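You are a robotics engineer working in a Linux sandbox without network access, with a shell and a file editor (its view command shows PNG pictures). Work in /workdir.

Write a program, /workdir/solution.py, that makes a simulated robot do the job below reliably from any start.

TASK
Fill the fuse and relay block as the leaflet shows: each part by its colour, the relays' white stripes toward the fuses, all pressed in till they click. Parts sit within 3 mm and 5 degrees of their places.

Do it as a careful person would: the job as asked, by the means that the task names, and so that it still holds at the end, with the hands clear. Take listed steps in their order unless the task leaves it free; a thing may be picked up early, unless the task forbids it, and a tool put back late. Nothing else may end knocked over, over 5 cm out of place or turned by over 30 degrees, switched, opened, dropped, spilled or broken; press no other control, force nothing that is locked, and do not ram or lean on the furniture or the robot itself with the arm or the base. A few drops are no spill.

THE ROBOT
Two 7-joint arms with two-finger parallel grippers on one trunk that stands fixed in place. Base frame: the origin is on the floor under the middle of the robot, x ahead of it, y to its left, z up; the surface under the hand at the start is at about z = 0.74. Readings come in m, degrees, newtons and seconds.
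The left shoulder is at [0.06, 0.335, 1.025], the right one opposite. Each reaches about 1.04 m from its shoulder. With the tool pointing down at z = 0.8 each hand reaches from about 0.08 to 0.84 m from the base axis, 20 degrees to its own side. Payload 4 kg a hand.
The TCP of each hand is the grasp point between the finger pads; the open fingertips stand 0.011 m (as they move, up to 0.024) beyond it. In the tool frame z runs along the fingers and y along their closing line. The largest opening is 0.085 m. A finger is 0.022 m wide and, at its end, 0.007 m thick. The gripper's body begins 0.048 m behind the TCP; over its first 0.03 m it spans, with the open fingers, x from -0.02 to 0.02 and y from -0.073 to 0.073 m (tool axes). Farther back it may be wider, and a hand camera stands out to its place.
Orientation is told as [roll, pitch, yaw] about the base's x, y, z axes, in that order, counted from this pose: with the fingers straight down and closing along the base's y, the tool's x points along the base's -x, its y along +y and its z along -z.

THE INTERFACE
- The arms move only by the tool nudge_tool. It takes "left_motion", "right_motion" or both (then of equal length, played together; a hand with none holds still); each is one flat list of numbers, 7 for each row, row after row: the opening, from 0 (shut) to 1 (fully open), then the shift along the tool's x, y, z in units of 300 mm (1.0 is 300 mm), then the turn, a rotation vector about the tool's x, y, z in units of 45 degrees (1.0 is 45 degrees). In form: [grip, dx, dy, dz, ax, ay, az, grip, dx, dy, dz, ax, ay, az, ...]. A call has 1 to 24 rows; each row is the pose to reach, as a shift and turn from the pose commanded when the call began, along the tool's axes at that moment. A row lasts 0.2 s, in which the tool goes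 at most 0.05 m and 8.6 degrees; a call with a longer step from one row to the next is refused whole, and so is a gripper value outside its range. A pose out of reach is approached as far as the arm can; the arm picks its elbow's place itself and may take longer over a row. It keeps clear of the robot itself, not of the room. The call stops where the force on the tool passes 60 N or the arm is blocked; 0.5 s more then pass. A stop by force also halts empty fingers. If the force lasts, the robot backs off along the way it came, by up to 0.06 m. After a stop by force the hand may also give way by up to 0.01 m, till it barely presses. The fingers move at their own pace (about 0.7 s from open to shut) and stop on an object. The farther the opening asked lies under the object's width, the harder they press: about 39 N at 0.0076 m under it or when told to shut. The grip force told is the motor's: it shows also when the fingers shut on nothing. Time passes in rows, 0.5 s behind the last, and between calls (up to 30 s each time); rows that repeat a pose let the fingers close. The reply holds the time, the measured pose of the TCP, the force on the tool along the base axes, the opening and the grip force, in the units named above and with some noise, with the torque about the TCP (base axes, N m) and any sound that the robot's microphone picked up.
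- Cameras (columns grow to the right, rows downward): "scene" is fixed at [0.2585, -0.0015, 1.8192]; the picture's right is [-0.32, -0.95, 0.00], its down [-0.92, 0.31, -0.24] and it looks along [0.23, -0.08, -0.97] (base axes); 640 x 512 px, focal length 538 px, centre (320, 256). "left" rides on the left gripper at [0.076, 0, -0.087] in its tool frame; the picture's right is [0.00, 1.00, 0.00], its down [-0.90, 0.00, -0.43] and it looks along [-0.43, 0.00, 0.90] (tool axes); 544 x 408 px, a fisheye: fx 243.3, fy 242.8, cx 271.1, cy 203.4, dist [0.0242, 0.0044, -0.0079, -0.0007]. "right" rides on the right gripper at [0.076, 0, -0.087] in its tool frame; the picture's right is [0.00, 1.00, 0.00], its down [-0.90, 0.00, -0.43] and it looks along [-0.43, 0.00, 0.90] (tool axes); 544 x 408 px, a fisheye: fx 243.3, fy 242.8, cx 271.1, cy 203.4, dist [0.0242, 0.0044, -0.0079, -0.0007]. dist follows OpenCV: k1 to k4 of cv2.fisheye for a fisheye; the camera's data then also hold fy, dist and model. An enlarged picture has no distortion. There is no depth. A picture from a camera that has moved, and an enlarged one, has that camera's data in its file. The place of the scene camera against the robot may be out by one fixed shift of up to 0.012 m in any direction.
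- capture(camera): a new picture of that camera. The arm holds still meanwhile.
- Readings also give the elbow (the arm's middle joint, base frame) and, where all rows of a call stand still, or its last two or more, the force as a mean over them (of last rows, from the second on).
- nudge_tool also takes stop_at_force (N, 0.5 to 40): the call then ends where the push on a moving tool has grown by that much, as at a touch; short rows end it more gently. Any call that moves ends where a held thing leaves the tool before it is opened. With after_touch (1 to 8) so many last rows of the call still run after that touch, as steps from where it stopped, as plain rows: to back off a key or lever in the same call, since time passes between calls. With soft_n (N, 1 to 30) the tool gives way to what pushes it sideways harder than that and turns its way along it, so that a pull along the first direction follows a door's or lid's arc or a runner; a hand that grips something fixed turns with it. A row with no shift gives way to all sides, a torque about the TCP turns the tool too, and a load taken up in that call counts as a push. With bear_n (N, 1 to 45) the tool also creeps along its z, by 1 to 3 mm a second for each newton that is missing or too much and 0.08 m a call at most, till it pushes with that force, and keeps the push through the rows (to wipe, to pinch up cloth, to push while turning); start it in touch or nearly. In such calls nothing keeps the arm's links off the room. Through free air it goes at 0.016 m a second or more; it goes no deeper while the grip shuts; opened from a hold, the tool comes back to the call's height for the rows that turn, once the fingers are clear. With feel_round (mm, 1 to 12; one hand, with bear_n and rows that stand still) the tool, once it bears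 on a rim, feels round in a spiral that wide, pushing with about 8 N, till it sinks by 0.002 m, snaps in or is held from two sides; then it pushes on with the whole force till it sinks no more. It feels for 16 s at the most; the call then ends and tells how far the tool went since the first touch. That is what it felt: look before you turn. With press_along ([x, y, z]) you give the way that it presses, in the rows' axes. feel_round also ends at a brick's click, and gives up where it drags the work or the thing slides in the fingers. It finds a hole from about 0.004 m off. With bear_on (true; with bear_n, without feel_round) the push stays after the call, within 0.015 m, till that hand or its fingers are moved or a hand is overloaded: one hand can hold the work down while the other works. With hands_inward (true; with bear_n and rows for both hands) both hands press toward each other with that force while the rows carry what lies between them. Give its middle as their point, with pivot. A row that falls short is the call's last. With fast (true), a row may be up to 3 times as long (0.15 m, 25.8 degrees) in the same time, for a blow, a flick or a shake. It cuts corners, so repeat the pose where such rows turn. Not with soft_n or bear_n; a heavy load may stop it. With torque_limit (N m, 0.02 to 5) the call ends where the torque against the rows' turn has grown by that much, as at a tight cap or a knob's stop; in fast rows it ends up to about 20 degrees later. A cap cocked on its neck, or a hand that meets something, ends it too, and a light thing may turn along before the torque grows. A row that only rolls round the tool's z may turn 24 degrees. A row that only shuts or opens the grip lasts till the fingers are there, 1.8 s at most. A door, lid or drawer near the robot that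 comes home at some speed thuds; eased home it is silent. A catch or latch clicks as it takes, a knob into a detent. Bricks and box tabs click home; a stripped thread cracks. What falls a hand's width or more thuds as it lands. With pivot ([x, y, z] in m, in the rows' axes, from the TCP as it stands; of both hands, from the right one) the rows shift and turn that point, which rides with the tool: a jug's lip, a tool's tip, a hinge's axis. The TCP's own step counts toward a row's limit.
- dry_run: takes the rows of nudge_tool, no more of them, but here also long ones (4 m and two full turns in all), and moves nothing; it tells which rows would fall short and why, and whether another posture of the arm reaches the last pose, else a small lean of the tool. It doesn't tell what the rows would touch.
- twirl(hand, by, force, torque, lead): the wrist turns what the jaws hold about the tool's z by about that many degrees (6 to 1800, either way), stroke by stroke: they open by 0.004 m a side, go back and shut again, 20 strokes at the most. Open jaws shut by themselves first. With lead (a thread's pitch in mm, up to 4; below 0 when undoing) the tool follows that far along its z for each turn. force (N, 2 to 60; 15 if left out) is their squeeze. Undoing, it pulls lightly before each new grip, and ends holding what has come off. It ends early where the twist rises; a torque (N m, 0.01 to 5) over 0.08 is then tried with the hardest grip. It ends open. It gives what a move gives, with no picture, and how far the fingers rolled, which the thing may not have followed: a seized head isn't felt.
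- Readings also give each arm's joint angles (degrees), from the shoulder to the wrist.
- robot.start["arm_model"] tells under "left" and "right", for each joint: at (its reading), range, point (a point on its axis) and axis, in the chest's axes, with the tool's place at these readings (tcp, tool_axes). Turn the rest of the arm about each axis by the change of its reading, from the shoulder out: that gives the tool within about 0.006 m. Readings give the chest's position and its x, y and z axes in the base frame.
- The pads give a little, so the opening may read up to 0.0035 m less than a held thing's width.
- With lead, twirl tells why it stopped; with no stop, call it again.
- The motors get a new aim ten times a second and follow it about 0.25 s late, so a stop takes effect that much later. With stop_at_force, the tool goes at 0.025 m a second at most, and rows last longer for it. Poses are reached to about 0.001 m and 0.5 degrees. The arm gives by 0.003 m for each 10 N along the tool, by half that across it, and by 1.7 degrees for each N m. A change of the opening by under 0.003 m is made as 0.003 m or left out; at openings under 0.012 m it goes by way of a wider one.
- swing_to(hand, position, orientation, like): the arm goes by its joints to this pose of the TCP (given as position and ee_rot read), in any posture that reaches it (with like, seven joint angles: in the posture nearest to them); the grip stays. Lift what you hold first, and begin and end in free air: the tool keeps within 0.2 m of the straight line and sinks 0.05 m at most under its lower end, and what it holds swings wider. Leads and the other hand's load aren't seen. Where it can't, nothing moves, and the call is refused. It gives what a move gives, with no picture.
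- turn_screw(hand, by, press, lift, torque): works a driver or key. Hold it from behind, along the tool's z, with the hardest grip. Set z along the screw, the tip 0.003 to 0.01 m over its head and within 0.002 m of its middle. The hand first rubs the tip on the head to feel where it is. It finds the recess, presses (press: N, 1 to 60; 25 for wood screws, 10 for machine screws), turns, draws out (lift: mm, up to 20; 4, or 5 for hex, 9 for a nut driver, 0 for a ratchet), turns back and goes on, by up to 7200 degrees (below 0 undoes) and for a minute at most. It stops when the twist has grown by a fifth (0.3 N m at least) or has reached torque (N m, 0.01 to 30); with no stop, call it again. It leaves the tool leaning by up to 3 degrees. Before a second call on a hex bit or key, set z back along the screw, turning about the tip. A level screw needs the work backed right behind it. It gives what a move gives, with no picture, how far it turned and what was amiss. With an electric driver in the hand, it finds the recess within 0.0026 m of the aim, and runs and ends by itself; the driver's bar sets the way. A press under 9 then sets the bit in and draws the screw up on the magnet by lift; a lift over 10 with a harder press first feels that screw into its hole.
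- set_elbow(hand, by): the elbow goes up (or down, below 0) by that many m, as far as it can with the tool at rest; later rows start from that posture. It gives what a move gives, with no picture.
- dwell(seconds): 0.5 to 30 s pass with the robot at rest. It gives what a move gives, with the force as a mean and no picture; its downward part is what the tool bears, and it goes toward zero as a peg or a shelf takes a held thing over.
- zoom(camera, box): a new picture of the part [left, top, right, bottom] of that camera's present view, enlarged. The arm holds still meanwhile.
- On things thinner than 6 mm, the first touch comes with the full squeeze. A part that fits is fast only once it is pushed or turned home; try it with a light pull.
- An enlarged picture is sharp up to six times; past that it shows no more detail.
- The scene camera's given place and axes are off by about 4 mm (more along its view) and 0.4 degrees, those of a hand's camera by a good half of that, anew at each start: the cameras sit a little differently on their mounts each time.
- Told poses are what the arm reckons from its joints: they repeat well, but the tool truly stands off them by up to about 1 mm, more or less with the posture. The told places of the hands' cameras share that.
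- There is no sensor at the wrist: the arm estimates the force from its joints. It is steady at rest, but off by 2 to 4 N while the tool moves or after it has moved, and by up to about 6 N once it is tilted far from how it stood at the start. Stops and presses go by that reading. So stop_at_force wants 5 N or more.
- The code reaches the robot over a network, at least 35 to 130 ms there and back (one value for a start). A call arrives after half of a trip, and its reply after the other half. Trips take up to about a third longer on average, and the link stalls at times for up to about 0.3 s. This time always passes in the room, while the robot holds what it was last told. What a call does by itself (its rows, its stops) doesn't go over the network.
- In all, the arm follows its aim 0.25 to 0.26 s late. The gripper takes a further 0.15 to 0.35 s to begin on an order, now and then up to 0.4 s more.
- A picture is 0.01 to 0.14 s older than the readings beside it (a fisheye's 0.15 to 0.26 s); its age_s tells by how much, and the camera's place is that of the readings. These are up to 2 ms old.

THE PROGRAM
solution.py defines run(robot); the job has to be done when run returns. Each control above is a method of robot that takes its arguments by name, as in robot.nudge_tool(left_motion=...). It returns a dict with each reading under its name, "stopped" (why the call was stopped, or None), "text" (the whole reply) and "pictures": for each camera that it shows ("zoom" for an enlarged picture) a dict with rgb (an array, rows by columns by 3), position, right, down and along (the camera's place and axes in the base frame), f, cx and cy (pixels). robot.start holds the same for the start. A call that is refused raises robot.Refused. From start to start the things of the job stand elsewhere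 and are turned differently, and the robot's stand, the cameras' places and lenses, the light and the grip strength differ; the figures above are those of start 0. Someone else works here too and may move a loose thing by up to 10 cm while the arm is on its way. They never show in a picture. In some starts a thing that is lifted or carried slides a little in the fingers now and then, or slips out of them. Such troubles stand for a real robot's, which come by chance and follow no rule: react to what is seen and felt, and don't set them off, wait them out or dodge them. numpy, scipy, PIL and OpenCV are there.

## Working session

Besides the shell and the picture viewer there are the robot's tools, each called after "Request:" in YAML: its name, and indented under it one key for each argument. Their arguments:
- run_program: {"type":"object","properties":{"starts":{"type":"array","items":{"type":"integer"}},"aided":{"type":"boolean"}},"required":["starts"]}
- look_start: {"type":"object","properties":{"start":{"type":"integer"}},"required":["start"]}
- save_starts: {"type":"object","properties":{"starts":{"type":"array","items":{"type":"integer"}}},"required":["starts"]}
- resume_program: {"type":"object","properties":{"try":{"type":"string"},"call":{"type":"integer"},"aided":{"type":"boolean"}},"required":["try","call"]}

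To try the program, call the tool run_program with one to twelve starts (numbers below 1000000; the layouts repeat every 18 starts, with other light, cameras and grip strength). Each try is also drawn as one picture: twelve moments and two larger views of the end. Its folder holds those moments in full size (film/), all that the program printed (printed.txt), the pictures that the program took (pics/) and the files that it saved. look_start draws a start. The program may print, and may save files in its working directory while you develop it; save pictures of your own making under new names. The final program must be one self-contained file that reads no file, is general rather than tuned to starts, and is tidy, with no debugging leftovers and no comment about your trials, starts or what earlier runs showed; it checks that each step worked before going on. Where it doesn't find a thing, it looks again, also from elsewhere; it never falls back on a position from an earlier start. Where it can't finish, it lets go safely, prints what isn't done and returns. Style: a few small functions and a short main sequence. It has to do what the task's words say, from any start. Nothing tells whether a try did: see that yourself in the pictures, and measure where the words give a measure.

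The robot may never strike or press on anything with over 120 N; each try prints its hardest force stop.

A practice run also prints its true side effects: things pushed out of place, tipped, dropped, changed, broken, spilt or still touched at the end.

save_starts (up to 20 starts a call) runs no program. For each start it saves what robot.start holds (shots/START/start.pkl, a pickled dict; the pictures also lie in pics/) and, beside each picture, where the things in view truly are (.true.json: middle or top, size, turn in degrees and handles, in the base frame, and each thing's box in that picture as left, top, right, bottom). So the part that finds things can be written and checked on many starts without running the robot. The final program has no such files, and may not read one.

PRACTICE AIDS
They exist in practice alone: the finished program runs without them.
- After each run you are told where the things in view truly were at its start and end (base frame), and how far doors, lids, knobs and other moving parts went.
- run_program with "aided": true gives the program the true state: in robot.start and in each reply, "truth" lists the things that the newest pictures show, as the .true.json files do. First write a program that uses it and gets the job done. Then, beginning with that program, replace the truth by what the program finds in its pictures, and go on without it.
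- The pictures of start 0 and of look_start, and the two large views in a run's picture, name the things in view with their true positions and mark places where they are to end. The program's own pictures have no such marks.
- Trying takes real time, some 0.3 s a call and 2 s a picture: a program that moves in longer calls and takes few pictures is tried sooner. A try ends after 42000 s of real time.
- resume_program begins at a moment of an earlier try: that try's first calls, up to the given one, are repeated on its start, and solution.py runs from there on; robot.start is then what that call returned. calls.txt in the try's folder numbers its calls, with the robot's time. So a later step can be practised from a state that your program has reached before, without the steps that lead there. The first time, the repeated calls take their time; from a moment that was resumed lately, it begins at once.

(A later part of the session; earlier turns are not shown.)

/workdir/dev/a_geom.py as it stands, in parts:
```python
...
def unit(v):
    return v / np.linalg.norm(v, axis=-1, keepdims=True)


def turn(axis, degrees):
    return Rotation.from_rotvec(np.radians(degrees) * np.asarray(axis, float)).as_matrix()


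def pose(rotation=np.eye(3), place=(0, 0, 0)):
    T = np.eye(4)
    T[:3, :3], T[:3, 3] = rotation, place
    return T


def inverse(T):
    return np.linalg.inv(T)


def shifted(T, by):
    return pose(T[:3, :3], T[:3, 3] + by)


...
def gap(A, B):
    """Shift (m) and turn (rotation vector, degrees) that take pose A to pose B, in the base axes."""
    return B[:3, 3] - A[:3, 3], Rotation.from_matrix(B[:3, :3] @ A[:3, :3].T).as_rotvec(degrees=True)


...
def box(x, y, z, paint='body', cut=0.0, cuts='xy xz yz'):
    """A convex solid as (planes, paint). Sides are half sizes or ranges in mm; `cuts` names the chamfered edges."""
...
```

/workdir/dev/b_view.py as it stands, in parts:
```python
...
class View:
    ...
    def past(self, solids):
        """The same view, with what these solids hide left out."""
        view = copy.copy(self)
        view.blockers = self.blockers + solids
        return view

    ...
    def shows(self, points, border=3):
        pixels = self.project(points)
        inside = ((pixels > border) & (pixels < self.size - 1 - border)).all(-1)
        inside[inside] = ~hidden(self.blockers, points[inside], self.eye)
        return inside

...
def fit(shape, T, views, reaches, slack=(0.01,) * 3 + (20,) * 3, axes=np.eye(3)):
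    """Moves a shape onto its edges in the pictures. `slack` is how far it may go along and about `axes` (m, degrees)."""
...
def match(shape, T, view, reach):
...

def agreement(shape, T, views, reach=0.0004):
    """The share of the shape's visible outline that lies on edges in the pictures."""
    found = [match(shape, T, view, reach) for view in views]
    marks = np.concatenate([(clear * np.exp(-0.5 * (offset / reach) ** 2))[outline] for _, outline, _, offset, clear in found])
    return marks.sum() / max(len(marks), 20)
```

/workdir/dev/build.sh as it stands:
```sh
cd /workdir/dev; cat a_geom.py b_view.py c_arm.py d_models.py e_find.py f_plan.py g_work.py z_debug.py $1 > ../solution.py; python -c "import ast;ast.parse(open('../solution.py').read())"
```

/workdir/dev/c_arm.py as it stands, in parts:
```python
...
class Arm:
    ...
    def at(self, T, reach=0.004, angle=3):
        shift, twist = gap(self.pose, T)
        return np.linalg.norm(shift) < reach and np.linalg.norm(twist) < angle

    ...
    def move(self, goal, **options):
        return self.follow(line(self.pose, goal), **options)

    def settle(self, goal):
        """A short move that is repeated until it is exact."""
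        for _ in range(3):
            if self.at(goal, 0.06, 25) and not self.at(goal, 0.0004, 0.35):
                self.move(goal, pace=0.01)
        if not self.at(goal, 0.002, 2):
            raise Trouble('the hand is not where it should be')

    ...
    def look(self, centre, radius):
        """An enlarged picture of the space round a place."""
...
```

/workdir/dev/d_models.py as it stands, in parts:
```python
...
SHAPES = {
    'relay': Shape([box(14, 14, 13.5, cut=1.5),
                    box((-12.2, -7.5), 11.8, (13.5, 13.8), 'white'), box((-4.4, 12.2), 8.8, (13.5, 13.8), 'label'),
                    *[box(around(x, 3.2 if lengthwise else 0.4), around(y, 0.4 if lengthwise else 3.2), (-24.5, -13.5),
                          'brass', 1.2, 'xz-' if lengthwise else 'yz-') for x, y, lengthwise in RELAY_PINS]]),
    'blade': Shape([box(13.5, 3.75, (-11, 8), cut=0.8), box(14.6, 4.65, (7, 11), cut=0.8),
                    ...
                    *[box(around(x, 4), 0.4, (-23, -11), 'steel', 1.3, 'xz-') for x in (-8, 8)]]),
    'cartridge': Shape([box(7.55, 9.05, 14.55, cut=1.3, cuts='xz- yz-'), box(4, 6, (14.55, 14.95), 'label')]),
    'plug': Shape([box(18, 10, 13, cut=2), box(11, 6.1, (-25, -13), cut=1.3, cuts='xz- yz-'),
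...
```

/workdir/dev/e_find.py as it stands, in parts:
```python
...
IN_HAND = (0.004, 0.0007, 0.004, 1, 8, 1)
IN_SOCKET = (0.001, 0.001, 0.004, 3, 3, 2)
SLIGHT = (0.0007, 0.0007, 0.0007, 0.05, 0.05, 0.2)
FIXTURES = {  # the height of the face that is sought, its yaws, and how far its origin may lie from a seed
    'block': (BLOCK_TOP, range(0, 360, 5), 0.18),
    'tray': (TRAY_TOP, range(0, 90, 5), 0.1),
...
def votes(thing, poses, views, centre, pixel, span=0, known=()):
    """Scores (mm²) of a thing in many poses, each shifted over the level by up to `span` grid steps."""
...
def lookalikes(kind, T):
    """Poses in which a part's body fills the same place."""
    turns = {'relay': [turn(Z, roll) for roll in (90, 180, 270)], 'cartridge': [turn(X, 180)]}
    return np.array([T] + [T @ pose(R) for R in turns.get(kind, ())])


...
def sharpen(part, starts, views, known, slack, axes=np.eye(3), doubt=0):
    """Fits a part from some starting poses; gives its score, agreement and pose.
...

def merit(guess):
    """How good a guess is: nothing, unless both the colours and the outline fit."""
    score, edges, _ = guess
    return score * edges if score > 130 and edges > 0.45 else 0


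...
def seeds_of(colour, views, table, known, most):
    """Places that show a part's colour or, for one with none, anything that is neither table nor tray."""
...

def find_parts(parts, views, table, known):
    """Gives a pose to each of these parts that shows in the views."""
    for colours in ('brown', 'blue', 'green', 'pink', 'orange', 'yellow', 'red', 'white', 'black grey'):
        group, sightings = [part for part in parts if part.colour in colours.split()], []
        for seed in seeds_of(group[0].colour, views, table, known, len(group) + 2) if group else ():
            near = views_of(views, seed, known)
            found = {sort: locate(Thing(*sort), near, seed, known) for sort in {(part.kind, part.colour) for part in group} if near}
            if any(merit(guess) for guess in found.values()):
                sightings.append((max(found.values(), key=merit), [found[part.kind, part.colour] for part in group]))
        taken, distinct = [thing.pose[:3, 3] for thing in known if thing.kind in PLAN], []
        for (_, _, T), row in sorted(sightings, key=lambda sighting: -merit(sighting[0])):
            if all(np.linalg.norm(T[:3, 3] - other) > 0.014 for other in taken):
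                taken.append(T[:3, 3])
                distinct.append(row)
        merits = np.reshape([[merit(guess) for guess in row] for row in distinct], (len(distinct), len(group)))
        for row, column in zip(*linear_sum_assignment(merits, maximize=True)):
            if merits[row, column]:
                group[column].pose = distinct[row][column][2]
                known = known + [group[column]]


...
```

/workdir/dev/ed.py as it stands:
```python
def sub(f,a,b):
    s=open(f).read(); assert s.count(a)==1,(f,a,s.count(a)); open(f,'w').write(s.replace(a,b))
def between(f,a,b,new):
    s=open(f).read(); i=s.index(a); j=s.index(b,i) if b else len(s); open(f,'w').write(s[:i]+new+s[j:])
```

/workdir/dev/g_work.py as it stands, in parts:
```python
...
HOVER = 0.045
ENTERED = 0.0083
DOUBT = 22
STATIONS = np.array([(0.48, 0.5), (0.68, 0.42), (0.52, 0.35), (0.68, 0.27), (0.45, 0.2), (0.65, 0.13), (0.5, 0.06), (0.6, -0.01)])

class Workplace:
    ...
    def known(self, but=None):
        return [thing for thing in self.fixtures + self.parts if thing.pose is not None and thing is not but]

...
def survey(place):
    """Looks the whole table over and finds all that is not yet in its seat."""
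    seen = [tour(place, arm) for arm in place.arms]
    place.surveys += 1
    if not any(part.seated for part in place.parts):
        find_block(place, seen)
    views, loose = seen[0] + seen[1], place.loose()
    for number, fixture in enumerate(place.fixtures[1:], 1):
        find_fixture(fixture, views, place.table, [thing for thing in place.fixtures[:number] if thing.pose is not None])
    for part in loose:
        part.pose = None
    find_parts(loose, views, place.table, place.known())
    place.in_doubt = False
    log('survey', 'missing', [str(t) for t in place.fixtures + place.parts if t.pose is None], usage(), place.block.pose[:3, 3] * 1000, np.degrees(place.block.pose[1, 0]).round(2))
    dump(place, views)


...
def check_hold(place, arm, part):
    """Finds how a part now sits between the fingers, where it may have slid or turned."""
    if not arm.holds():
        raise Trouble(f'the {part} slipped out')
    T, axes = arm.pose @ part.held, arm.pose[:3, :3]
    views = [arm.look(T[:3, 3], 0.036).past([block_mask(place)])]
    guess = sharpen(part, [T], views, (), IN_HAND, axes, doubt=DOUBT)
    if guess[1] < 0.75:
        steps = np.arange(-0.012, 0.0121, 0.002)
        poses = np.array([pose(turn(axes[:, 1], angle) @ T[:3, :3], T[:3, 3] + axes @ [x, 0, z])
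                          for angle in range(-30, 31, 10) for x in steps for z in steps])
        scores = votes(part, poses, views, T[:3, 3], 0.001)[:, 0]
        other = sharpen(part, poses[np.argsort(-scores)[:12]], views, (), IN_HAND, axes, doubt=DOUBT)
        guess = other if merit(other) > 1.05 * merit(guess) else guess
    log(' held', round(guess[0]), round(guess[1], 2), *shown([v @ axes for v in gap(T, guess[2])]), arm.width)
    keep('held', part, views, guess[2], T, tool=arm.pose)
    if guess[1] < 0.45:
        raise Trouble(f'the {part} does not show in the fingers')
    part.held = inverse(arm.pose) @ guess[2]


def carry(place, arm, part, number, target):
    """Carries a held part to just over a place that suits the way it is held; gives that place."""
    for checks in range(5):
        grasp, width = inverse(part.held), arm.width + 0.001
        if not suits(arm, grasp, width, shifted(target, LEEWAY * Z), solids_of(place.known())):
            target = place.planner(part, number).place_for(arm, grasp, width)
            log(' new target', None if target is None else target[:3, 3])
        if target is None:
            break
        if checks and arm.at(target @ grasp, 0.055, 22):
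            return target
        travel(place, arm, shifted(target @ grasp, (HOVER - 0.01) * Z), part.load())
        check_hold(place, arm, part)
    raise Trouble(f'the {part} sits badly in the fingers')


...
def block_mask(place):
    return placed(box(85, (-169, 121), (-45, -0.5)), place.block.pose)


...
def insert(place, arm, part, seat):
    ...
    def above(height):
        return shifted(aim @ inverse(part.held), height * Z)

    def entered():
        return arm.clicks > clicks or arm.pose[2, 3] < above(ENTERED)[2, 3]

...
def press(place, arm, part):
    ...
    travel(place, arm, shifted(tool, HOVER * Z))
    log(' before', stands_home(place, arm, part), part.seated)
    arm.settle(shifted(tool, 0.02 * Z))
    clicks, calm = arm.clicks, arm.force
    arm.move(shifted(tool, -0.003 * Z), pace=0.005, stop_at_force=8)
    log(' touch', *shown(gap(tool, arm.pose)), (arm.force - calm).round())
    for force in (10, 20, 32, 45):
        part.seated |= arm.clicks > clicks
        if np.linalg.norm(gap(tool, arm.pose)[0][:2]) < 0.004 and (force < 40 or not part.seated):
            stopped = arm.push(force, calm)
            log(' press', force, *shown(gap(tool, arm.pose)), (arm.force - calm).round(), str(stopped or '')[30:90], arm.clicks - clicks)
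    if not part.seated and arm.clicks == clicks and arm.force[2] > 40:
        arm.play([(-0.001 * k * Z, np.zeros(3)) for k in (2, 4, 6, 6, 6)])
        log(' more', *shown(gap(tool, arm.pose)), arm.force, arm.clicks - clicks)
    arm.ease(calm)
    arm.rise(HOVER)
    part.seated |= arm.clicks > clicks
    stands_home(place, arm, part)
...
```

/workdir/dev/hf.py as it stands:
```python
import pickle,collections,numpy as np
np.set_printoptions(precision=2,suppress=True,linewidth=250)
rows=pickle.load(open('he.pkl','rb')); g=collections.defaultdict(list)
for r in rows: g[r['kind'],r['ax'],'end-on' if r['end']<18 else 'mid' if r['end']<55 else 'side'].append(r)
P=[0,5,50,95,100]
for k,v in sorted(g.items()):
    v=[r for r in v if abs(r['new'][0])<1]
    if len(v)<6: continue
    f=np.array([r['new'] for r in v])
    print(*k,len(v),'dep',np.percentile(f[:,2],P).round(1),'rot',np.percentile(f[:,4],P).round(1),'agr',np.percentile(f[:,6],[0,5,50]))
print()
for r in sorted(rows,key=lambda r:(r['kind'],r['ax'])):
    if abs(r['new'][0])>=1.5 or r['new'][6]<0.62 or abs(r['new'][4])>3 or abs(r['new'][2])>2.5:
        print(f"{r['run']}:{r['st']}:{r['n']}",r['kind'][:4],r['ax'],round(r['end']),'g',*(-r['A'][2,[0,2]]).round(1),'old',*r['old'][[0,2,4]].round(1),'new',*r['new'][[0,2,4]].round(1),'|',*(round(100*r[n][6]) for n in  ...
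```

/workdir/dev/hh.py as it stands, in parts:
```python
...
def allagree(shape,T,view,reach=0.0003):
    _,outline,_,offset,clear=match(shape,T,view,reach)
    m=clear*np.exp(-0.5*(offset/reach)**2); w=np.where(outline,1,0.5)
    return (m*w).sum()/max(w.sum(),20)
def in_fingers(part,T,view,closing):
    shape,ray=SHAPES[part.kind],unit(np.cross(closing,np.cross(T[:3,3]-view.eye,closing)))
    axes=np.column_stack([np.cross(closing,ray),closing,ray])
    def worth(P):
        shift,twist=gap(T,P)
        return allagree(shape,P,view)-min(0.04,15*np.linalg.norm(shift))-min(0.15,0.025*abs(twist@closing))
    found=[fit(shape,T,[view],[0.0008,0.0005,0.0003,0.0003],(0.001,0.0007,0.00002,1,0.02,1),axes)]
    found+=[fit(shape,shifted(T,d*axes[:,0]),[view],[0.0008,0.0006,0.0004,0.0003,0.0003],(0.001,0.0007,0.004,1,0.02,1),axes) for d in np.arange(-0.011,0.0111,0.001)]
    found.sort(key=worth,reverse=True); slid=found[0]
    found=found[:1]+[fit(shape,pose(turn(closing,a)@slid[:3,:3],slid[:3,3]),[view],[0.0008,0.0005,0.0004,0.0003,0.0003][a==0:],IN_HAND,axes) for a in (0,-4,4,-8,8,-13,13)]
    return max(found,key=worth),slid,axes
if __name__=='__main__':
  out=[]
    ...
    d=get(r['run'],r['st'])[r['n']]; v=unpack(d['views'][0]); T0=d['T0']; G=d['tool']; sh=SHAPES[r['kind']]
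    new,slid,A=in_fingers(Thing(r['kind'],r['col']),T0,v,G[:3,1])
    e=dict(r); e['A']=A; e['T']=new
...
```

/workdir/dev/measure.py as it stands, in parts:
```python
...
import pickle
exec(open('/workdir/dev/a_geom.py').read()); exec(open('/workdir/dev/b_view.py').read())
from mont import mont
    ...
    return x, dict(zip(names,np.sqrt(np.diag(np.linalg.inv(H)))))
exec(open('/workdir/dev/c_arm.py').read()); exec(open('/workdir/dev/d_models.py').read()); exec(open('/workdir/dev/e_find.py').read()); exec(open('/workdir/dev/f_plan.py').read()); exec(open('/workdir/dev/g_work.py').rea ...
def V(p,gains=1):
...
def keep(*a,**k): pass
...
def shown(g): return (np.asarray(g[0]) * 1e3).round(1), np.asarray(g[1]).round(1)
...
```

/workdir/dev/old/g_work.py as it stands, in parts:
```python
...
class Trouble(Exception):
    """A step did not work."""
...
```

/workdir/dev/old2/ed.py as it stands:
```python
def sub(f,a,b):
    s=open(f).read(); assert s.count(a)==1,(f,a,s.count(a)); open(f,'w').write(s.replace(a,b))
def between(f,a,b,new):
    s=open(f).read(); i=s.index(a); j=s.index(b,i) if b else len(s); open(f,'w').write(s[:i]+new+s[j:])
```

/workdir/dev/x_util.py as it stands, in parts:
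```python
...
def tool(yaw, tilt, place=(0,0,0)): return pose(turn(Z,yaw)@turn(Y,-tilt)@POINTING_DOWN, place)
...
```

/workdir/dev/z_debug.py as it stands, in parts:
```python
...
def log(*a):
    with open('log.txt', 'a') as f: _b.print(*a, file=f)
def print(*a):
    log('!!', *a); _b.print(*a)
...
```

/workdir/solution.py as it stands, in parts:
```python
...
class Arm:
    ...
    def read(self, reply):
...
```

```bash
cd /workdir/dev; python - <<'EOF'
from ed import *
between('hh.py','def in_fingers',"if __name__",'''def in_fingers(part,T,view,closing,loose):
    shape,ray=SHAPES[part.kind],unit(np.cross(closing,np.cross(T[:3,3]-view.eye,closing)))
    axes=np.column_stack([np.cross(closing,ray),closing,ray])
    def worth(P):
        shift,twist=gap(T,P)
        return allagree(shape,P,view)-min(0.04,15*np.linalg.norm(shift))-min(0.15,0.025*abs(twist@closing))
    still=fit(shape,T,[view],[0.002,0.0012,0.0008],(0.00002,0.0007,0.00002,1,0.02,1),axes)
    found=[fit(shape,still,[view],[0.0008,0.0005,0.0003,0.0003],(0.001,0.0007,0.00002,1,0.02,1),axes)]
    found+=[fit(shape,shifted(still,d*axes[:,0]),[view],[0.0008,0.0006,0.0004,0.0003],(0.001,0.0007,0.004,1,0.02,1),axes) for d in np.linspace(-0.009,0.009,17)]
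    slid=max(found,key=worth)
    found=[slid,loose]+[fit(shape,pose(turn(closing,a)@slid[:3,:3],slid[:3,3]),[view],[0.0006,0.0005,0.0004,0.0003],IN_HAND,axes) for a in (0,-4,4)]
    return max(found,key=worth),slid,axes
''')
sub('hh.py',"G[:3,1])","G[:3,1],d['T'])")
sub('hf.py',"abs(r['new'][0])>=1.5 or r['new'][6]<0.62","r['new'][6]<r['old'][6]-0.07 or r['new'][6]<0.58")
sub('hf.py',"abs(r['new'][2])>2.5","abs(r['new'][2])>3.2")
EOF
time python hh.py; python hf.py
```

```text
blade x mid 22 dep [-0.7 -0.4  0.   0.8  1.3] rot [-0.  -0.   0.   1.3  1.4] agr [0.75 0.75 0.85]
blade x side 105 dep [-0.6 -0.   0.5  1.5  5.2] rot [-3.9 -1.2 -0.   0.1  2.4] agr [0.72 0.76 0.82]
blade y mid 45 dep [-1.3 -0.9 -0.2  0.   0.1] rot [-0.5 -0.4  0.   0.   0. ] agr [0.63 0.66 0.73]
blade z side 7 dep [-0.2 -0.1  0.7  1.4  1.4] rot [-0. -0. -0.  0.  0.] agr [0.68 0.68 0.71]
cartridge x mid 23 dep [-1.2 -0.8  0.1  1.   1.7] rot [-0.  -0.   0.   0.6  0.7] agr [0.65 0.7  0.81]
cartridge x side 28 dep [-1.  -0.7  0.3  1.8  2.3] rot [-0.3 -0.3 -0.   0.8  2.1] agr [0.6  0.74 0.79]
cartridge y end-on 7 dep [-0.  -0.   0.1  1.2  1.5] rot [-0. -0.  0.  0.  0.] agr [0.83 0.83 0.86]
cartridge y mid 19 dep [-0.6 -0.6  0.2  1.7  2.3] rot [-0.1 -0.   0.   1.7  3.5] agr [0.68 0.71 0.78]
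cartridge y side 67 dep [-1.6 -1.3 -0.   1.   3.1] rot [-1.9 -1.2  0.   0.   0.9] agr [0.7  0.74 0.78]
cartridge z side 23 dep [-0.7 -0.7  0.3  1.3  1.8] rot [-0.8 -0.2  0.   0.7  0.8] agr [0.68 0.71 0.79]
plug x mid 22 dep [-1.6 -1.   0.1  0.6  0.7] rot [-0.3 -0.1 -0.   0.4  0.5] agr [0.56 0.64 0.73]
plug x side 30 dep [-0.5 -0.4  0.2  0.8  5.3] rot [-4.1 -0.4 -0.   0.   0.3] agr [0.59 0.63 0.74]
relay x end-on 9 dep [-0.5 -0.4  0.2  0.6  0.6] rot [-0.5 -0.3 -0.   0.1  0.2] agr [0.7  0.71 0.78]
relay x mid 84 dep [-1.2 -0.8 -0.2  0.3  0.7] rot [-0.4 -0.1 -0.   0.   0.1] agr [0.71 0.73 0.81]
relay x side 41 dep [-2.8 -1.2 -0.3  0.4  0.8] rot [-1.6 -0.7 -0.   0.2  1.9] agr [0.67 0.71 0.77]
relay y mid 16 dep [-1.1 -0.9 -0.   1.6  1.6] rot [-0.6 -0.5 -0.   1.7  3.9] agr [0.63 0.64 0.71]

19:88:48 blad x 68 g 0.9 0.4 old 0.3 0.7 -1.5 new 0.5 0.6 -3.3 | 73 71 79
23:221:59 blad x 67 g 0.9 0.4 old -0.5 4.8 -2.4 new -0.5 5.2 -2.2 | 75 68 75
23:225:58 blad x 68 g 0.9 0.4 old 0.4 4.4 11.8 new 0.8 4.2 -3.9 | 65 70 84
20:97:30 blad y 58 g 0.9 0.5 old 0.7 -14.7 2.9 new 0.7 -14.7 2.9 | 66 56 66
19:85:34 blad z 89 g 0.6 0.8 old -4.5 11.4 -27.7 new -8.9 0.7 0.0 | 30 43 43
19:88:63 blad z 90 g 0.6 0.8 old -2.0 -0.9 -4.0 new -1.5 -0.5 0.2 | 45 43 48
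20:104:34 blad z 90 g 0.5 0.9 old -1.4 1.3 -12.4 new -1.3 -0.3 -0.0 | 46 47 47
19:88:84 cart x 18 g 1.0 0.3 old -2.4 8.5 -1.8 new -2.7 4.2 1.4 | 57 47 59
19:88:78 cart y 19 g 0.9 0.3 old -0.4 -2.8 -6.8 new -1.7 -3.7 -0.0 | 56 56 56
20:98:92 cart y 32 g -0.5 0.9 old 0.0 3.6 2.7 new 0.0 1.6 3.5 | 76 65 77
23:14:76 cart y 64 g 0.4 0.9 old 9.4 4.7 -29.8 new 3.9 2.9 0.5 | 37 38 40
23:226:68 cart y 65 g 0.9 0.4 old 0.4 -0.4 4.6 new 0.9 1.3 -0.0 | 81 73 73
23:237:101 cart y 12 g 0.2 1.0 old 4.0 -0.9 17.2 new 4.0 -0.9 17.2 | 81 52 81
19:88:122 plug x 75 g 1.0 0.3 old 0.0 5.3 -4.1 new 0.0 5.3 -4.1 | 76 55 76
20:92:116 plug x 43 g 0.7 0.7 old -1.7 13.9 10.3 new 0.4 0.3 -0.0 | 32 56 56
19:88:18 rela y 21 g 0.9 0.4 old 0.1 -1.1 3.9 new 0.1 -1.1 3.9 | 77 61 77
real	3m19.525s
user	3m17.337s
sys	0m0.637s
```

```bash
cd /workdir/dev; cat > pr.py <<'EOF'
import sys,glob,re,numpy as np,collections
def nums(s): return [float(x) for x in re.findall(r'-?\d+\.?\d*',s)]
g=collections.defaultdict(list)
for run in map(int,sys.argv[1:]):
  for d in sorted(glob.glob(f'/workdir/runs/{run:03d}_*')):
    if (run,d.split('start')[1]) in ((23,'217'),(20,'102')): continue
    seq=None
    for l in open(d+'/log.txt'):
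        m=re.match(r'\d+ (\w+) (\w+) \d (\w+) (\w) \[(\d+), (\d+)\]',l)
        if m: job=m.groups()
        if l.startswith(' before'): seated=l.split()[-1]; seq=[]
        elif l.startswith(' touch'): seq.append(nums(l)[2])
        elif l.startswith(' press'): seq.append(nums(l)[3]); c=nums(l)[-1]
        elif l.startswith(' more'): seq.append(nums(l)[2]); c=nums(l)[-1]
        elif l.startswith(' home') and seq:
            if seated=='True' and len(seq)==4 and min(seq)>-2: g[job[1]].append(seq)
            else: print(run,d.split('start')[1],job[1],seated,seq,c)
            seq=None
for k,v in g.items(): print(k,len(v),np.percentile(v,[0,50,100],axis=0).T.tolist())
EOF
python pr.py 19 20 23 | cut -c1-130
```

```text
19 82 relay True [1.2, 1.1, 1.0, 0.9, 0.9] 0.0
19 82 relay True [0.6, 0.6, 0.4, 0.5, 0.4] 0.0
19 82 relay True [1.6, 1.5, 1.2, 1.2, 1.7] 0.0
19 82 relay True [-0.4, -0.4, -0.7, -0.8, -1.0] 0.0
19 82 relay True [-0.7, -0.7, -0.9, -1.0, -1.0] 0.0
19 82 blade True [-0.4, -0.5, -0.6, -0.8, -0.9] 0.0
19 82 blade True [-0.7, -0.7, -0.8, -1.0, -1.1] 0.0
19 82 blade False [4.0, 3.9, 3.8, -0.3, -0.0] 1.0
19 82 blade True [-0.4, -0.5, -0.6, -0.8, -1.1] 0.0
19 82 blade True [-0.0, -0.0, -0.9, -1.0, -1.1] 0.0
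19 82 blade True [-0.4, -0.5, -0.7, -0.8, -0.9] 0.0
19 82 cartridge False [1.3, 0.9, -1.1, -1.2, -1.2] 1.0
19 82 cartridge True [-0.3, -0.7, -0.9, -0.9, -1.0] 0.0
19 82 cartridge True [0.1, -0.3, -0.4, -0.4, -0.4] 0.0
19 82 cartridge True [-0.1, -0.5, -1.0, -1.0, -1.1] 0.0
19 82 cartridge True [1.2, 1.0, 0.9, 0.8, 1.3] 0.0
19 82 plug True [-0.6, -0.7, -0.7, -0.6, -0.7] 0.0
19 82 plug True [-0.3, -0.4, -0.6, -1.2, -1.1] 0.0
19 83 relay True [0.7, 0.6, 0.5, 0.3, 0.2] 0.0
19 83 relay True [1.8, 1.6, 1.4, 1.3, 1.2] 0.0
19 83 relay True [2.0, 1.9, 1.6, 1.4, 1.7] 0.0
19 83 relay True [1.6, 1.6, 1.4, 1.4, 1.7] 0.0
19 83 blade True [0.7, 0.6, 0.5, 0.2, 0.1] 0.0
19 83 blade True [1.4, 1.4, 1.3, -0.1, -0.2] 0.0
19 83 blade True [0.9, 0.9, 0.6, -0.2, -0.3] 0.0
19 83 blade True [2.3, 2.1, 1.6, 1.1, 1.7] 0.0
19 83 blade True [1.5, 1.5, 1.3, 1.2, 1.7] 0.0
19 83 blade True [1.8, 1.7, 1.4, 1.3, 1.7] 0.0
19 83 cartridge False [3.4, 3.3, 0.1, -0.0, -0.1] 1.0
19 83 cartridge True [2.0, 1.7, 1.6, 1.3, 1.8] 0.0
19 83 cartridge True [0.2, 0.2, 0.1, -0.1, -0.2] 0.0
19 83 cartridge True [0.5, 0.4, 0.2, 0.2, 0.1] 0.0
19 83 cartridge True [0.2, 0.2, 0.1, 0.1, 0.2] 0.0
19 83 plug True [1.7, 1.6, 1.3, 1.5, 2.2] 0.0
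19 83 plug True [1.7, 1.5, 1.5, 1.0, 1.0] 0.0
19 84 relay True [0.4, 0.3, 0.2, -0.1, -0.3] 0.0
19 84 relay True [0.3, 0.2, 0.1, -0.2, -0.1] 0.0
19 84 relay True [1.5, 1.4, 1.2, 1.1, 0.9] 0.0
19 84 relay True [1.3, 1.3, 1.1, 1.0, 1.4] 0.0
19 84 relay True [0.7, 0.6, 0.6, 0.3, -0.1] 0.0
19 84 blade True [1.4, 1.3, 1.1, 0.8, 1.3] 0.0
19 84 blade True [1.0, 0.9, 0.7, 0.8, 0.7] 0.0
19 84 blade True [-0.0, -0.0, -0.1, -0.3, -0.4] 0.0
19 84 blade True [0.3, 0.3, 0.2, -0.2, -0.2] 0.0
19 84 blade True [0.2, 0.2, 0.1, -0.0, -0.1] 0.0
19 84 blade True [1.7, 1.6, 1.5, -0.0, -0.1] 0.0
19 84 cartridge True [1.5, 1.3, 1.1, 1.1, 1.1] 0.0
19 84 cartridge True [0.2, 0.1, -0.1, -0.1, -0.2] 0.0
19 84 cartridge True [0.0, -0.1, -0.2, -0.3, -0.3] 0.0
19 84 cartridge False [3.9, 3.9, 2.8, -0.1, -0.2] 1.0
19 84 cartridge True [0.2, 0.1, 0.0, -0.1, 0.0] 0.0
19 84 plug True [0.3, 0.3, 0.0, 0.0, 0.0] 0.0
19 85 relay True [1.7, 1.6, 1.4, 1.3, 1.6] 0.0
19 85 relay True [1.6, 1.6, 1.4, 1.4, 1.3] 0.0
19 85 relay True [1.7, 1.7, 1.5, 1.3, 1.1] 0.0
19 85 relay True [0.4, 0.4, 0.3, 0.0, -0.2] 0.0
19 85 relay True [0.6, 0.5, 0.4, 0.2, -0.1] 0.0
19 85 blade False [4.3, 4.2, 4.1, 3.8, -0.3] 1.0
19 85 blade True [0.5, 0.4, 0.3, -0.2, -0.4] 0.0
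19 85 blade True [0.2, 0.0, -0.1, -0.2, -0.3] 0.0
19 85 blade True [0.3, 0.2, 0.1, -0.1, -0.1] 0.0
19 85 blade True [0.5, 0.4, -0.1, -0.2, -0.3] 0.0
19 85 blade True [0.1, 0.1, 0.0, -0.1, -0.2] 0.0
19 85 cartridge True [0.2, -0.0, -0.0, -0.1, -0.2] 0.0
19 85 cartridge False [5.1, 5.0, 0.1, 0.1, -0.0] 1.0
19 85 cartridge False [5.6, 5.4, 4.7, -0.4, -0.6] 1.0
19 85 cartridge True [0.2, 0.1, -0.0, -0.1, -0.2] 0.0
19 85 cartridge True [0.2, 0.1, 0.1, -0.2, -0.2] 0.0
19 85 plug True [0.2, 0.1, 0.0, -0.1, 0.0] 0.0
19 85 plug True [0.4, 0.3, 0.2, -0.1, -0.2] 0.0
19 86 relay True [1.5, 1.5, 1.2, 1.1, 1.0] 0.0
19 86 relay True [2.0, 2.0, 1.1, 1.1, 1.1] 0.0
19 86 relay True [1.5, 1.4, 1.3, 1.1, 1.4] 0.0
19 86 relay True [1.5, 1.3, 0.8, 0.7, 1.0] 0.0
19 86 blade True [0.4, 0.3, 0.1, -0.1, -0.4] 0.0
19 86 blade False [2.5, 2.3, 2.2, 0.1, -0.2] 1.0
19 86 blade True [0.3, 0.2, 0.1, -0.2, -0.4] 0.0
19 86 blade True [0.8, 0.6, -0.1, -0.2, -0.8] 0.0
19 86 blade True [0.5, 0.2, 0.1, -0.1, -0.2] 0.0
19 86 blade True [-0.0, -0.1, -0.2, -0.5, -0.6] 0.0
19 86 cartridge True [0.8, 0.6, 0.5, 0.4, 0.9] 0.0
19 87 relay True [0.2, 0.2, 0.1, 0.2, 0.1] 0.0
19 87 relay True [0.4, 0.3, 0.2, 0.3, 0.2] 0.0
19 87 relay True [1.6, 1.5, 1.5, 1.4, 1.4] 0.0
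19 87 relay True [1.7, 1.6, 1.4, 1.3, 1.7] 0.0
19 87 relay True [0.9, 0.9, 1.1, 0.9, 0.9] 0.0
19 87 blade True [1.8, 1.7, 1.5, 1.4, 1.8] 0.0
19 87 blade True [1.6, 1.6, 1.5, 1.4, 1.3] 0.0
19 87 blade True [1.5, 1.4, 1.3, 1.2, 0.7] 0.0
19 87 blade True [0.6, 0.6, 0.4, 0.4, 0.5] 0.0
19 87 blade True [0.8, 0.7, 0.6, 0.5, 0.4] 0.0
19 87 blade True [1.0, 0.9, 0.8, 0.1, 0.1] 0.0
19 87 cartridge False [6.2, 6.0, 3.3, 3.1, 3.6] 0.0
19 87 cartridge True [0.4, 0.4, 0.2, 0.1, 0.1] 0.0
19 87 cartridge True [1.0, 1.0, 0.9, 0.7, 0.7] 0.0
19 87 cartridge True [0.3, 0.2, -0.0, -0.0, -0.1] 0.0
19 87 cartridge True [0.4, 0.3, 0.2, 0.1, -0.1] 0.0
19 87 cartridge True [0.5, 0.2, 0.1, -0.0, -0.0] 0.0
19 87 plug True [0.7, 0.7, 0.5, 0.4, 0.1] 0.0
19 87 plug False [5.8, 5.8, 5.2, 4.4, 1.9] 1.0
19 88 relay True [0.1, 0.0, -0.2, -0.1, -0.2] 0.0
19 88 relay True [0.3, 0.2, -0.1, -0.2, -0.2] 0.0
19 88 relay True [1.2, 1.1, 0.9, 0.8, 0.7] 0.0
19 88 relay True [2.0, 1.9, 1.4, 1.3, 1.1] 0.0
19 88 relay True [0.6, 0.5, 0.5, 0.2, 0.1] 0.0
19 88 blade True [0.9, 0.8, 0.6, 0.3, 0.8] 0.0
19 88 blade True [0.7, 0.6, 0.5, -0.4, -0.5] 0.0
19 88 blade True [0.9, 0.8, 0.5, 0.3, 0.2] 0.0
19 88 blade True [0.1, 0.0, -0.2, -0.1, -0.3] 0.0
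19 88 blade True [0.4, 0.3, 0.1, -0.4, -0.5] 0.0
19 88 blade True [0.2, 0.2, 0.1, -0.1, -0.1] 0.0
19 88 cartridge True [0.2, 0.1, -0.2, -0.2, -0.3] 0.0
19 88 cartridge True [-0.1, -0.3, -0.4, -0.5, -0.5] 0.0
19 88 cartridge False [4.2, 4.1, -0.3, -0.6, -0.7] 1.0
19 88 cartridge True [0.4, 0.2, -0.0, -0.1, -0.2] 0.0
19 88 cartridge True [-0.1, -0.3, -0.2, -0.2, -0.3] 0.0
19 88 plug True [0.3, 0.3, 0.2, -0.2, -0.1] 0.0
19 88 plug True [1.3, 1.2, 1.0, 0.8, 0.9] 0.0
19 89 relay True [0.0, -0.1, -0.1, -0.2, -0.3] 0.0
19 89 relay True [0.1, 0.1, 0.0, -0.2, -0.4] 0.0
19 89 relay True [-0.1, -0.2, -0.3, -0.5, -0.6] 0.0
19 89 relay True [0.5, 0.5, 0.2, -0.2, -0.3] 0.0
19 89 relay True [1.9, 1.8, 1.6, 1.6, 1.5] 0.0
19 89 blade True [0.1, 0.1, -0.1, -0.2, -0.3] 0.0
19 89 blade True [0.3, 0.2, 0.1, -0.2, -0.3] 0.0
19 89 blade True [1.3, 1.3, 0.9, 0.7, 0.6] 0.0
19 89 blade True [1.2, 1.0, 0.9, 0.6, 0.5] 0.0
19 89 blade True [0.3, 0.3, 0.2, -0.1, -0.1] 0.0
19 89 blade True [0.3, 0.2, 0.1, 0.0, -0.3] 0.0
19 89 cartridge True [1.3, 1.3, 1.1, 1.2, 1.6] 0.0
19 89 cartridge True [0.4, -0.1, -0.2, -0.2, -0.3] 0.0
19 89 cartridge True [0.4, 0.3, -0.0, -0.1, -0.0] 0.0
19 89 cartridge False [5.1, 5.0, 1.0, -0.4, -0.6] 1.0
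19 89 cartridge True [0.1, -0.1, -0.2, -0.3, -0.3] 0.0
19 89 plug True [0.5, 0.4, 0.4, 0.1, 0.2] 0.0
19 89 plug True [0.1, 0.1, -0.1, -0.1, 0.0] 0.0
20 104 cartridge False [3.8, 3.7, -0.1, -0.2] 1.0
20 104 cartridge False [4.8, 4.5, -0.2, -0.2] 1.0
20 104 cartridge False [4.0, 3.9, 3.8, -0.9] 1.0
20 104 cartridge False [5.7, 4.8, 0.2, -0.1] 1.0
20 104 plug False [4.9, 4.8, 1.0, 0.2] 1.0
20 90 blade False [3.9, 3.8, 3.7, -0.5] 1.0
20 91 cartridge False [6.6, 5.2, 0.2, 0.0] 1.0
20 92 cartridge False [4.7, 4.5, 0.4, 0.3] 1.0
20 93 cartridge False [5.1, 4.5, 0.3, 0.2] 1.0
20 97 relay False [5.0, 4.9, 4.6, 0.9] 1.0
20 97 cartridge False [5.2, 5.0, 0.7, 0.6] 1.0
20 97 plug False [5.2, 4.9, 4.8, 1.2] 1.0
20 98 cartridge False [3.9, 3.7, 0.5, 0.5] 1.0
23 102 cartridge False [4.6, 4.4, 0.1, -0.0] 1.0
23 14 cartridge False [5.5, 5.3, 0.3, -0.1] 1.0
23 15 blade False [5.8, 5.5, 4.9, 0.1] 1.0
23 15 blade False [4.8, 4.7, 4.6, 4.4, -0.1] 1.0
23 15 cartridge False [5.8, 5.7, 1.0, 0.4] 1.0
23 220 blade False [3.9, 3.9, 3.8, 0.0] 1.0
23 220 cartridge False [1.6, 1.3, -0.1, -0.1] 1.0
23 220 cartridge False [4.4, 4.3, 4.2, -0.6] 1.0
23 221 relay False [4.5, 4.4, 4.3, 4.2, 0.7] 1.0
23 221 cartridge False [4.5, 4.3, 4.2, -0.2] 1.0
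23 221 cartridge False [5.3, 5.2, 5.0, -0.3] 1.0
23 221 cartridge False [6.5, 5.7, 4.6, -0.3] 1.0
23 225 blade False [6.4, 6.0, 4.0, 0.8] 1.0
23 225 cartridge False [6.5, 6.0, 4.5, -0.2] 1.0
23 225 cartridge False [4.4, 4.2, 0.0, -0.2] 1.0
23 226 cartridge False [4.5, 0.1, -0.2, -0.2] 1.0
23 226 cartridge False [4.9, 4.9, 4.4, -0.6] 1.0
23 226 plug False [18.1, 17.2, 15.5] 0.0
23 237 relay False [0.6, 0.5, 0.5, 0.5, 0.5, 0.4] 0.0
23 237 cartridge False [5.4, 5.2, 0.3, 0.2] 1.0
23 237 cartridge False [-2.8, -3.4, -4.2, -4.4, -4.6] 0.0
23 237 cartridge False [-2.2, -2.7, -3.4, -3.9, -4.4, -6.1] 0.0
23 237 plug False [4.3, 4.3, 4.1, 0.2] 1.0
relay 60 [[-0.7, 0.7, 1.3], [-0.7, 0.7, 1.3], [-0.8, 0.5, 1.2], [-1.0, 0.2, 1.0]]
blade 91 [[-0.7, 0.4, 1.5], [-0.8, 0.4, 1.5], [-0.9, 0.3, 1.0], [-1.0, 0.0, 0.7]]
cartridge 58 [[-0.8, 0.5, 1.2], [-0.9, 0.35, 1.0], [-1.0, 0.2, 0.8], [-1.0, 0.2, 0.7]]
plug 26 [[-0.3, 0.6, 1.2], [-0.4, 0.5, 1.1], [-0.2, 0.4, 0.9], [-0.6, 0.2, 0.7]]
```

```bash
cd /workdir/dev; grep -h HEARD ../runs/02[03]*/log.txt | sort | uniq -c; python - <<'EOF'
from ed import *
sub('d_models.py',"box(7.55, 9.05, 14.55, cut=1.3, cuts='xz- yz-'), box(4, 6, (14.55, 14.95), 'label')","box(7.52, 9.02, 14.52, cut=1.3, cuts='xz- yz-'), box(3.1, 6, (14.52, 15.1), 'label')")
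between('b_view.py','def agreement',None,'''def agreement(shape, T, views, reach=0.0004, creases=0.0):
    """The share of the shape's visible outline that lies on edges in the pictures; inner edges count by `creases`."""
    _, outline, _, offset, clear = (np.concatenate(column) for column in zip(*(match(shape, T, view, reach) for view in views)))
    weights = np.where(outline, 1, creases)
    return weights @ (clear * np.exp(-0.5 * (offset / reach) ** 2)) / max(weights.sum(), 20)
''')
sub('e_find.py','''def merit(guess):''','''def search_fingers(part, T, views, axes):
    """A held part's score, agreement and pose, however far it has slid or turned between the pads."""
    guess = sharpen(part, [T], views, (), IN_HAND, axes, doubt=DOUBT)
    if guess[1] >= 0.75:
        return guess
    steps = np.arange(-0.012, 0.0121, 0.002)
    poses = np.array([pose(turn(axes[:, 1], angle) @ T[:3, :3], T[:3, 3] + axes @ [x, 0, z])
                      for angle in range(-30, 31, 10) for x in steps for z in steps])
    scores = votes(part, poses, views, T[:3, 3], 0.001)[:, 0]
    other = sharpen(part, poses[np.argsort(-scores)[:12]], views, (), IN_HAND, axes, doubt=DOUBT)
    return other if merit(other) > 1.05 * merit(guess) else guess


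def pose_in_fingers(part, T, view, tool):
    """A held part's pose. One picture tells little of depth and tilt, so these change only as far as it clearly shows."""
    def worth(P):
        shift, twist = gap(T, P)
        change = min(0.03, 15 * np.linalg.norm(shift)) + 8 * abs(shift @ ray) + min(0.15, 0.025 * abs(twist @ closing))
        return agreement(shape, P, [view], 0.0003, creases=0.5) - change

    def refit(P, reaches, aside, depth, tilt):
        return fit(shape, P, [view], reaches, (aside, 0.0007, depth, 1, tilt, 1), np.column_stack([across, closing, ray]))
    shape, closing, fine = SHAPES[part.kind], tool[:3, 1], [0.0008, 0.0005, 0.0004, 0.0003]
    across = unit(np.cross(closing, T[:3, 3] - view.eye))
    ray, loose = np.cross(across, closing), search_fingers(part, T, [view], tool[:3, :3])[2]
    T = max(lookalikes(part.kind, T), key=lambda P: np.trace(P[:3, :3].T @ loose[:3, :3]))
    still = refit(T, [0.002, 0.0012, 0.0008], 2e-5, 2e-5, 0.02)
    slid = max([refit(still, fine, 0.001, 2e-5, 0.02)]
               + [refit(shifted(still, by * across), fine, 0.001, 0.004, 0.02) for by in np.linspace(-0.009, 0.009, 17)], key=worth)
    turned = [refit(pose(turn(closing, by) @ slid[:3, :3], slid[:3, 3]), [0.0006] + fine[1:], 0.004, 0.004, 8) for by in (0, -4, 4)]
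    return max([slid, loose, *turned], key=worth)


def merit(guess):''')
sub('e_find.py',"SLIGHT = (0.0007, 0.0007, 0.0007, 0.05, 0.05, 0.2)\n","SLIGHT = (0.0007, 0.0007, 0.0007, 0.05, 0.05, 0.2)\nDOUBT = 22\n")
sub('g_work.py',"ENTERED = 0.0083\nDOUBT = 22\n","ENTERED = {'relay': 0.0077, 'blade': 0.0086, 'cartridge': 0.0074, 'plug': 0.0083}  # heights over the seat\n")
between('g_work.py',"    T, axes = arm.pose @ part.held, arm.pose[:3, :3]","def carry(",'''    before = arm.pose @ part.held
    view = arm.look(before[:3, 3], 0.036).past([block_mask(place)])
    T = pose_in_fingers(part, before, view, arm.pose)
    log(' held', agreement(SHAPES[part.kind], T, [view], 0.0003, 0.5).round(2), agreement(SHAPES[part.kind], T, [view], 0.0008).round(2), *shown([v @ arm.pose[:3, :3] for v in gap(before, T)]), arm.width)
    keep('held', part, [view], T, before, tool=arm.pose)
    if agreement(SHAPES[part.kind], T, [view], 0.0008) < 0.45:
        raise Trouble(f'the {part} does not show in the fingers')
    part.held = inverse(arm.pose) @ T


''')
sub('g_work.py',"above(ENTERED)","above(ENTERED[part.kind])")
sub('g_work.py','''        if np.linalg.norm(gap(tool, arm.pose)[0][:2]) < 0.004 and (force < 40 or not part.seated):
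''','''        x, y, z = gap(tool, arm.pose)[0]
        if np.hypot(x, y) < 0.004 and -0.002 < z < 0.01 and (force < 40 or not part.seated):
''')
EOF
grep -n "settle" g_work.py
```

```text
     14 HEARD thud
181:    arm.settle(shifted(tool, 0.03 * Z))
234:    arm.settle(shifted(tool, 0.012 * Z))
274:        arm.settle(above(0.016))
276:        arm.settle(above(0.015))
326:    arm.settle(shifted(tool, 0.02 * Z))
371:        arm.settle(shifted(tool, 0.015 * Z))
```

```bash
cd /workdir/dev; python - <<'EOF'
from ed import *
sub('c_arm.py','''        """A short move that is repeated until it is exact."""
        for _ in range(3):
            if self.at(goal, 0.06, 25) and not self.at(goal, 0.0004, 0.35):
                self.move(goal, pace=0.01)
''','''        """A short, careful move that is repeated until it is exact."""
        for _ in range(3):
            if self.at(goal, 0.06, 25) and not self.at(goal, 0.0004, 0.35) and self.move(goal, pace=0.005, stop_at_force=15):
                raise Trouble('the hand met something')
''')
sub('e_find.py','''def find_parts(parts, views, table, known):
    """Gives a pose to each of these parts that shows in the views."""
''','''def find_parts(parts, views, table, known, hints=()):
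    """Gives a pose to each of these parts that shows in the views. `hints` are parts with the places where they last were."""
''')
sub('e_find.py','''        for seed in seeds_of(group[0].colour, views, table, known, len(group) + 2) if group else ():
''','''        seeds = seeds_of(group[0].colour, views, table, known, len(group) + 2) if group else []
        seeds += [spot for part, spot in hints if part in group and all(np.linalg.norm((spot - seed)[:2]) > 0.01 for seed in seeds)]
        for seed in seeds:
''')
sub('g_work.py','''    for part in loose:
        part.pose = None
    find_parts(loose, views, place.table, place.known())
''','''    hints = [(part, part.pose[:3, 3]) for part in loose if part.pose is not None]
    for part in loose:
        part.pose = None
    find_parts(loose, views, place.table, place.known(), hints)
''')
EOF
cat r9.sh; cat t26.py | head -30; (bash r9.sh > /tmp/r9.out 2>&1 &)
```

```text
export OMP_NUM_THREADS=1 OPENBLAS_NUM_THREADS=1; (python t9.py 0 1 2 3 4 5 6 7 8 > /tmp/a.txt 2>&1 & python t9.py 9 10 11 12 13 14 15 16 17 > /tmp/b.txt 2>&1; wait); cat /tmp/a.txt /tmp/b.txt
import measure
from t25 import *
import time,types
last=[None]
measure.log=lambda *a: last.__setitem__(0,a)
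rng=np.random.default_rng(int(sys.argv[1]))
for rs in sys.argv[2:]:
    run,start=map(int,rs.split(':')); seen,d,M=raw(run,start); told=[[v.told for v in s] for s in seen]; ref=[None,None]
    for trial in range(3):
        E=[np.eye(4),np.eye(4)]
        if trial:
            for i in (0,1):
                want=motion(np.append(rng.normal(0,1,3).clip(-2,2)*[0.003,0.003,0.0]+[0,0,rng.choice([-.011,.011])],rng.normal(0,.45,3)))
                E[i]=ref[i]@inverse(want)
        for s,t,e in zip(seen,told,E):
            for v,T in zip(s,t): v.told=T@e; v.adjust(np.eye(4))
        t0=time.time(); b=Thing('block','black'); ok=find_fixture(b,seen[0][:-4]+seen[1][:-4],d['table'],[]); out=[]
        if not ok: print(rs,'NO BLOCK'); continue
        for i in (0,1):
            arm=types.SimpleNamespace()
            try: T=calibrate(arm,seen[i],b)
            except Trouble: out.append(f'TROUBLE {last[0]}'); continue
            if not trial: ref[i]=arm.mount; out.append(f'{last[0][1]} {last[0][2].round(1)} {last[0][3].round(2)} {last[0][4][:2].round(1)} r{last[0][-1]}')
            else: g=shown(gap(ref[i],E[i]@arm.mount)); out.append(f'{last[0][1]} d{np.abs(g[0]).max()} {np.abs(g[1]).max()} r{last[0][-1]}')
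        print(rs if not trial else '    ',*out,round(time.time()-t0),'s',usage() if 0 else '',sep=' | ',flush=True)
```

```bash
cd /workdir/dev; time python t26.py 2 23:220 23:225 2>&1 | cut -c1-200
```

```text
23:220 | 9 [ 2.3 -2.2 -6.3] [-0.16  0.22  0.05] [634.5  44.1] r0.14 | 8 [-1.7 -0.2  0.9] [-0.1  -0.02  0.01] [635.   43.4] r0.16 | 72 | s | 
     | 9 d0.0 0.0 r0.14 | 8 d0.0 0.0 r0.16 | 74 | s | 
     | 9 d0.0 0.0 r0.14 | 8 d0.0 0.0 r0.16 | 67 | s | 
23:225 | 9 [-2.6 -2.6 -2.1] [0.03 0.18 0.31] [634.8  43.4] r0.15 | 8 [ 3.4 -0.3  6.7] [-0.09  0.38  0.06] [634.9  44.4] r0.25 | 69 | s | 
     | 9 d0.0 0.0 r0.15 | 8 d0.0 0.0 r0.25 | 74 | s | 
     | 9 d0.0 0.0 r0.15 | 8 d0.0 0.0 r0.25 | 65 | s | 
real	7m2.312s
user	5m54.587s
sys	0m0.329s
```

```bash
cd /workdir/dev; for i in $(seq 56); do pgrep -f t9.py >/dev/null || break; sleep 10; done; cut -c1-220 /tmp/r9.out
```

```text
0 115 s med 0.7 []
     [(378, 'yellow blade'), (379, 'orange blade'), (424, 'yellow cartridge')]
1 104 s med 0.7 []
     [(293, 'blue blade'), (400, 'yellow blade'), (450, 'red cartridge')]
2 114 s med 0.8 []
     [(322, 'blue blade'), (357, 'green blade'), (359, 'yellow blade')]
3 103 s med 0.8 []
     [(265, 'red cartridge'), (324, 'yellow blade'), (427, 'orange blade')]
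4 67 s med 0.7 ['green blade [ 0.4 -0.1 -0.4] tilt 89/82']
     [(338, 'red blade'), (394, 'yellow blade'), (406, 'red cartridge')]
5 61 s med 0.7 []
     [(342, 'green blade'), (370, 'orange blade'), (377, 'pink cartridge')]
6 52 s med 0.6 []
     [(357, 'blue blade'), (361, 'yellow blade'), (363, 'pink cartridge')]
7 52 s med 0.7 []
     [(373, 'blue blade'), (373, 'pink cartridge'), (412, 'red blade')]
8 80 s med 0.5 []
     [(347, 'yellow blade'), (351, 'yellow blade'), (369, 'orange blade')]
9 125 s med 0.7 []
     [(359, 'blue blade'), (406, 'yellow blade'), (435, 'pink cartridge')]
10 100 s med 0.7 []
     [(359, 'blue blade'), (367, 'yellow blade'), (385, 'red blade')]
11 128 s med 0.6 ['red blade [-1.9  0.1  0.8] tilt 90/90']
     [(311, 'blue blade'), (373, 'yellow blade'), (408, 'yellow blade')]
12 86 s med 0.7 []
     [(311, 'orange blade'), (337, 'yellow blade'), (356, 'yellow blade')]
13 67 s med 0.6 []
     [(340, 'pink cartridge'), (353, 'yellow blade'), (402, 'yellow blade')]
14 53 s med 0.6 []
     [(326, 'green cartridge'), (339, 'green blade'), (356, 'blue blade')]
15 70 s med 0.7 []
     [(390, 'pink cartridge'), (392, 'orange blade'), (399, 'yellow blade')]
16 85 s med 0.6 []
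     [(367, 'pink cartridge'), (409, 'yellow blade'), (424, 'green blade')]
17 58 s med 0.9 []
     [(319, 'orange blade'), (370, 'yellow blade'), (427, 'pink cartridge')]
```

```bash
cd /workdir/dev; bash build.sh; python -c "import ast;ast.parse(open('../solution.py').read())"; wc -l ../solution.py; df -h /workdir | tail -1; free -m | head -2
```

```text
1688 ../solution.py
/dev/vda        252G  3.5G   78G   5% /
               total        used        free      shared  buff/cache   available
Mem:            3984         362        3333          13         512        3622
```

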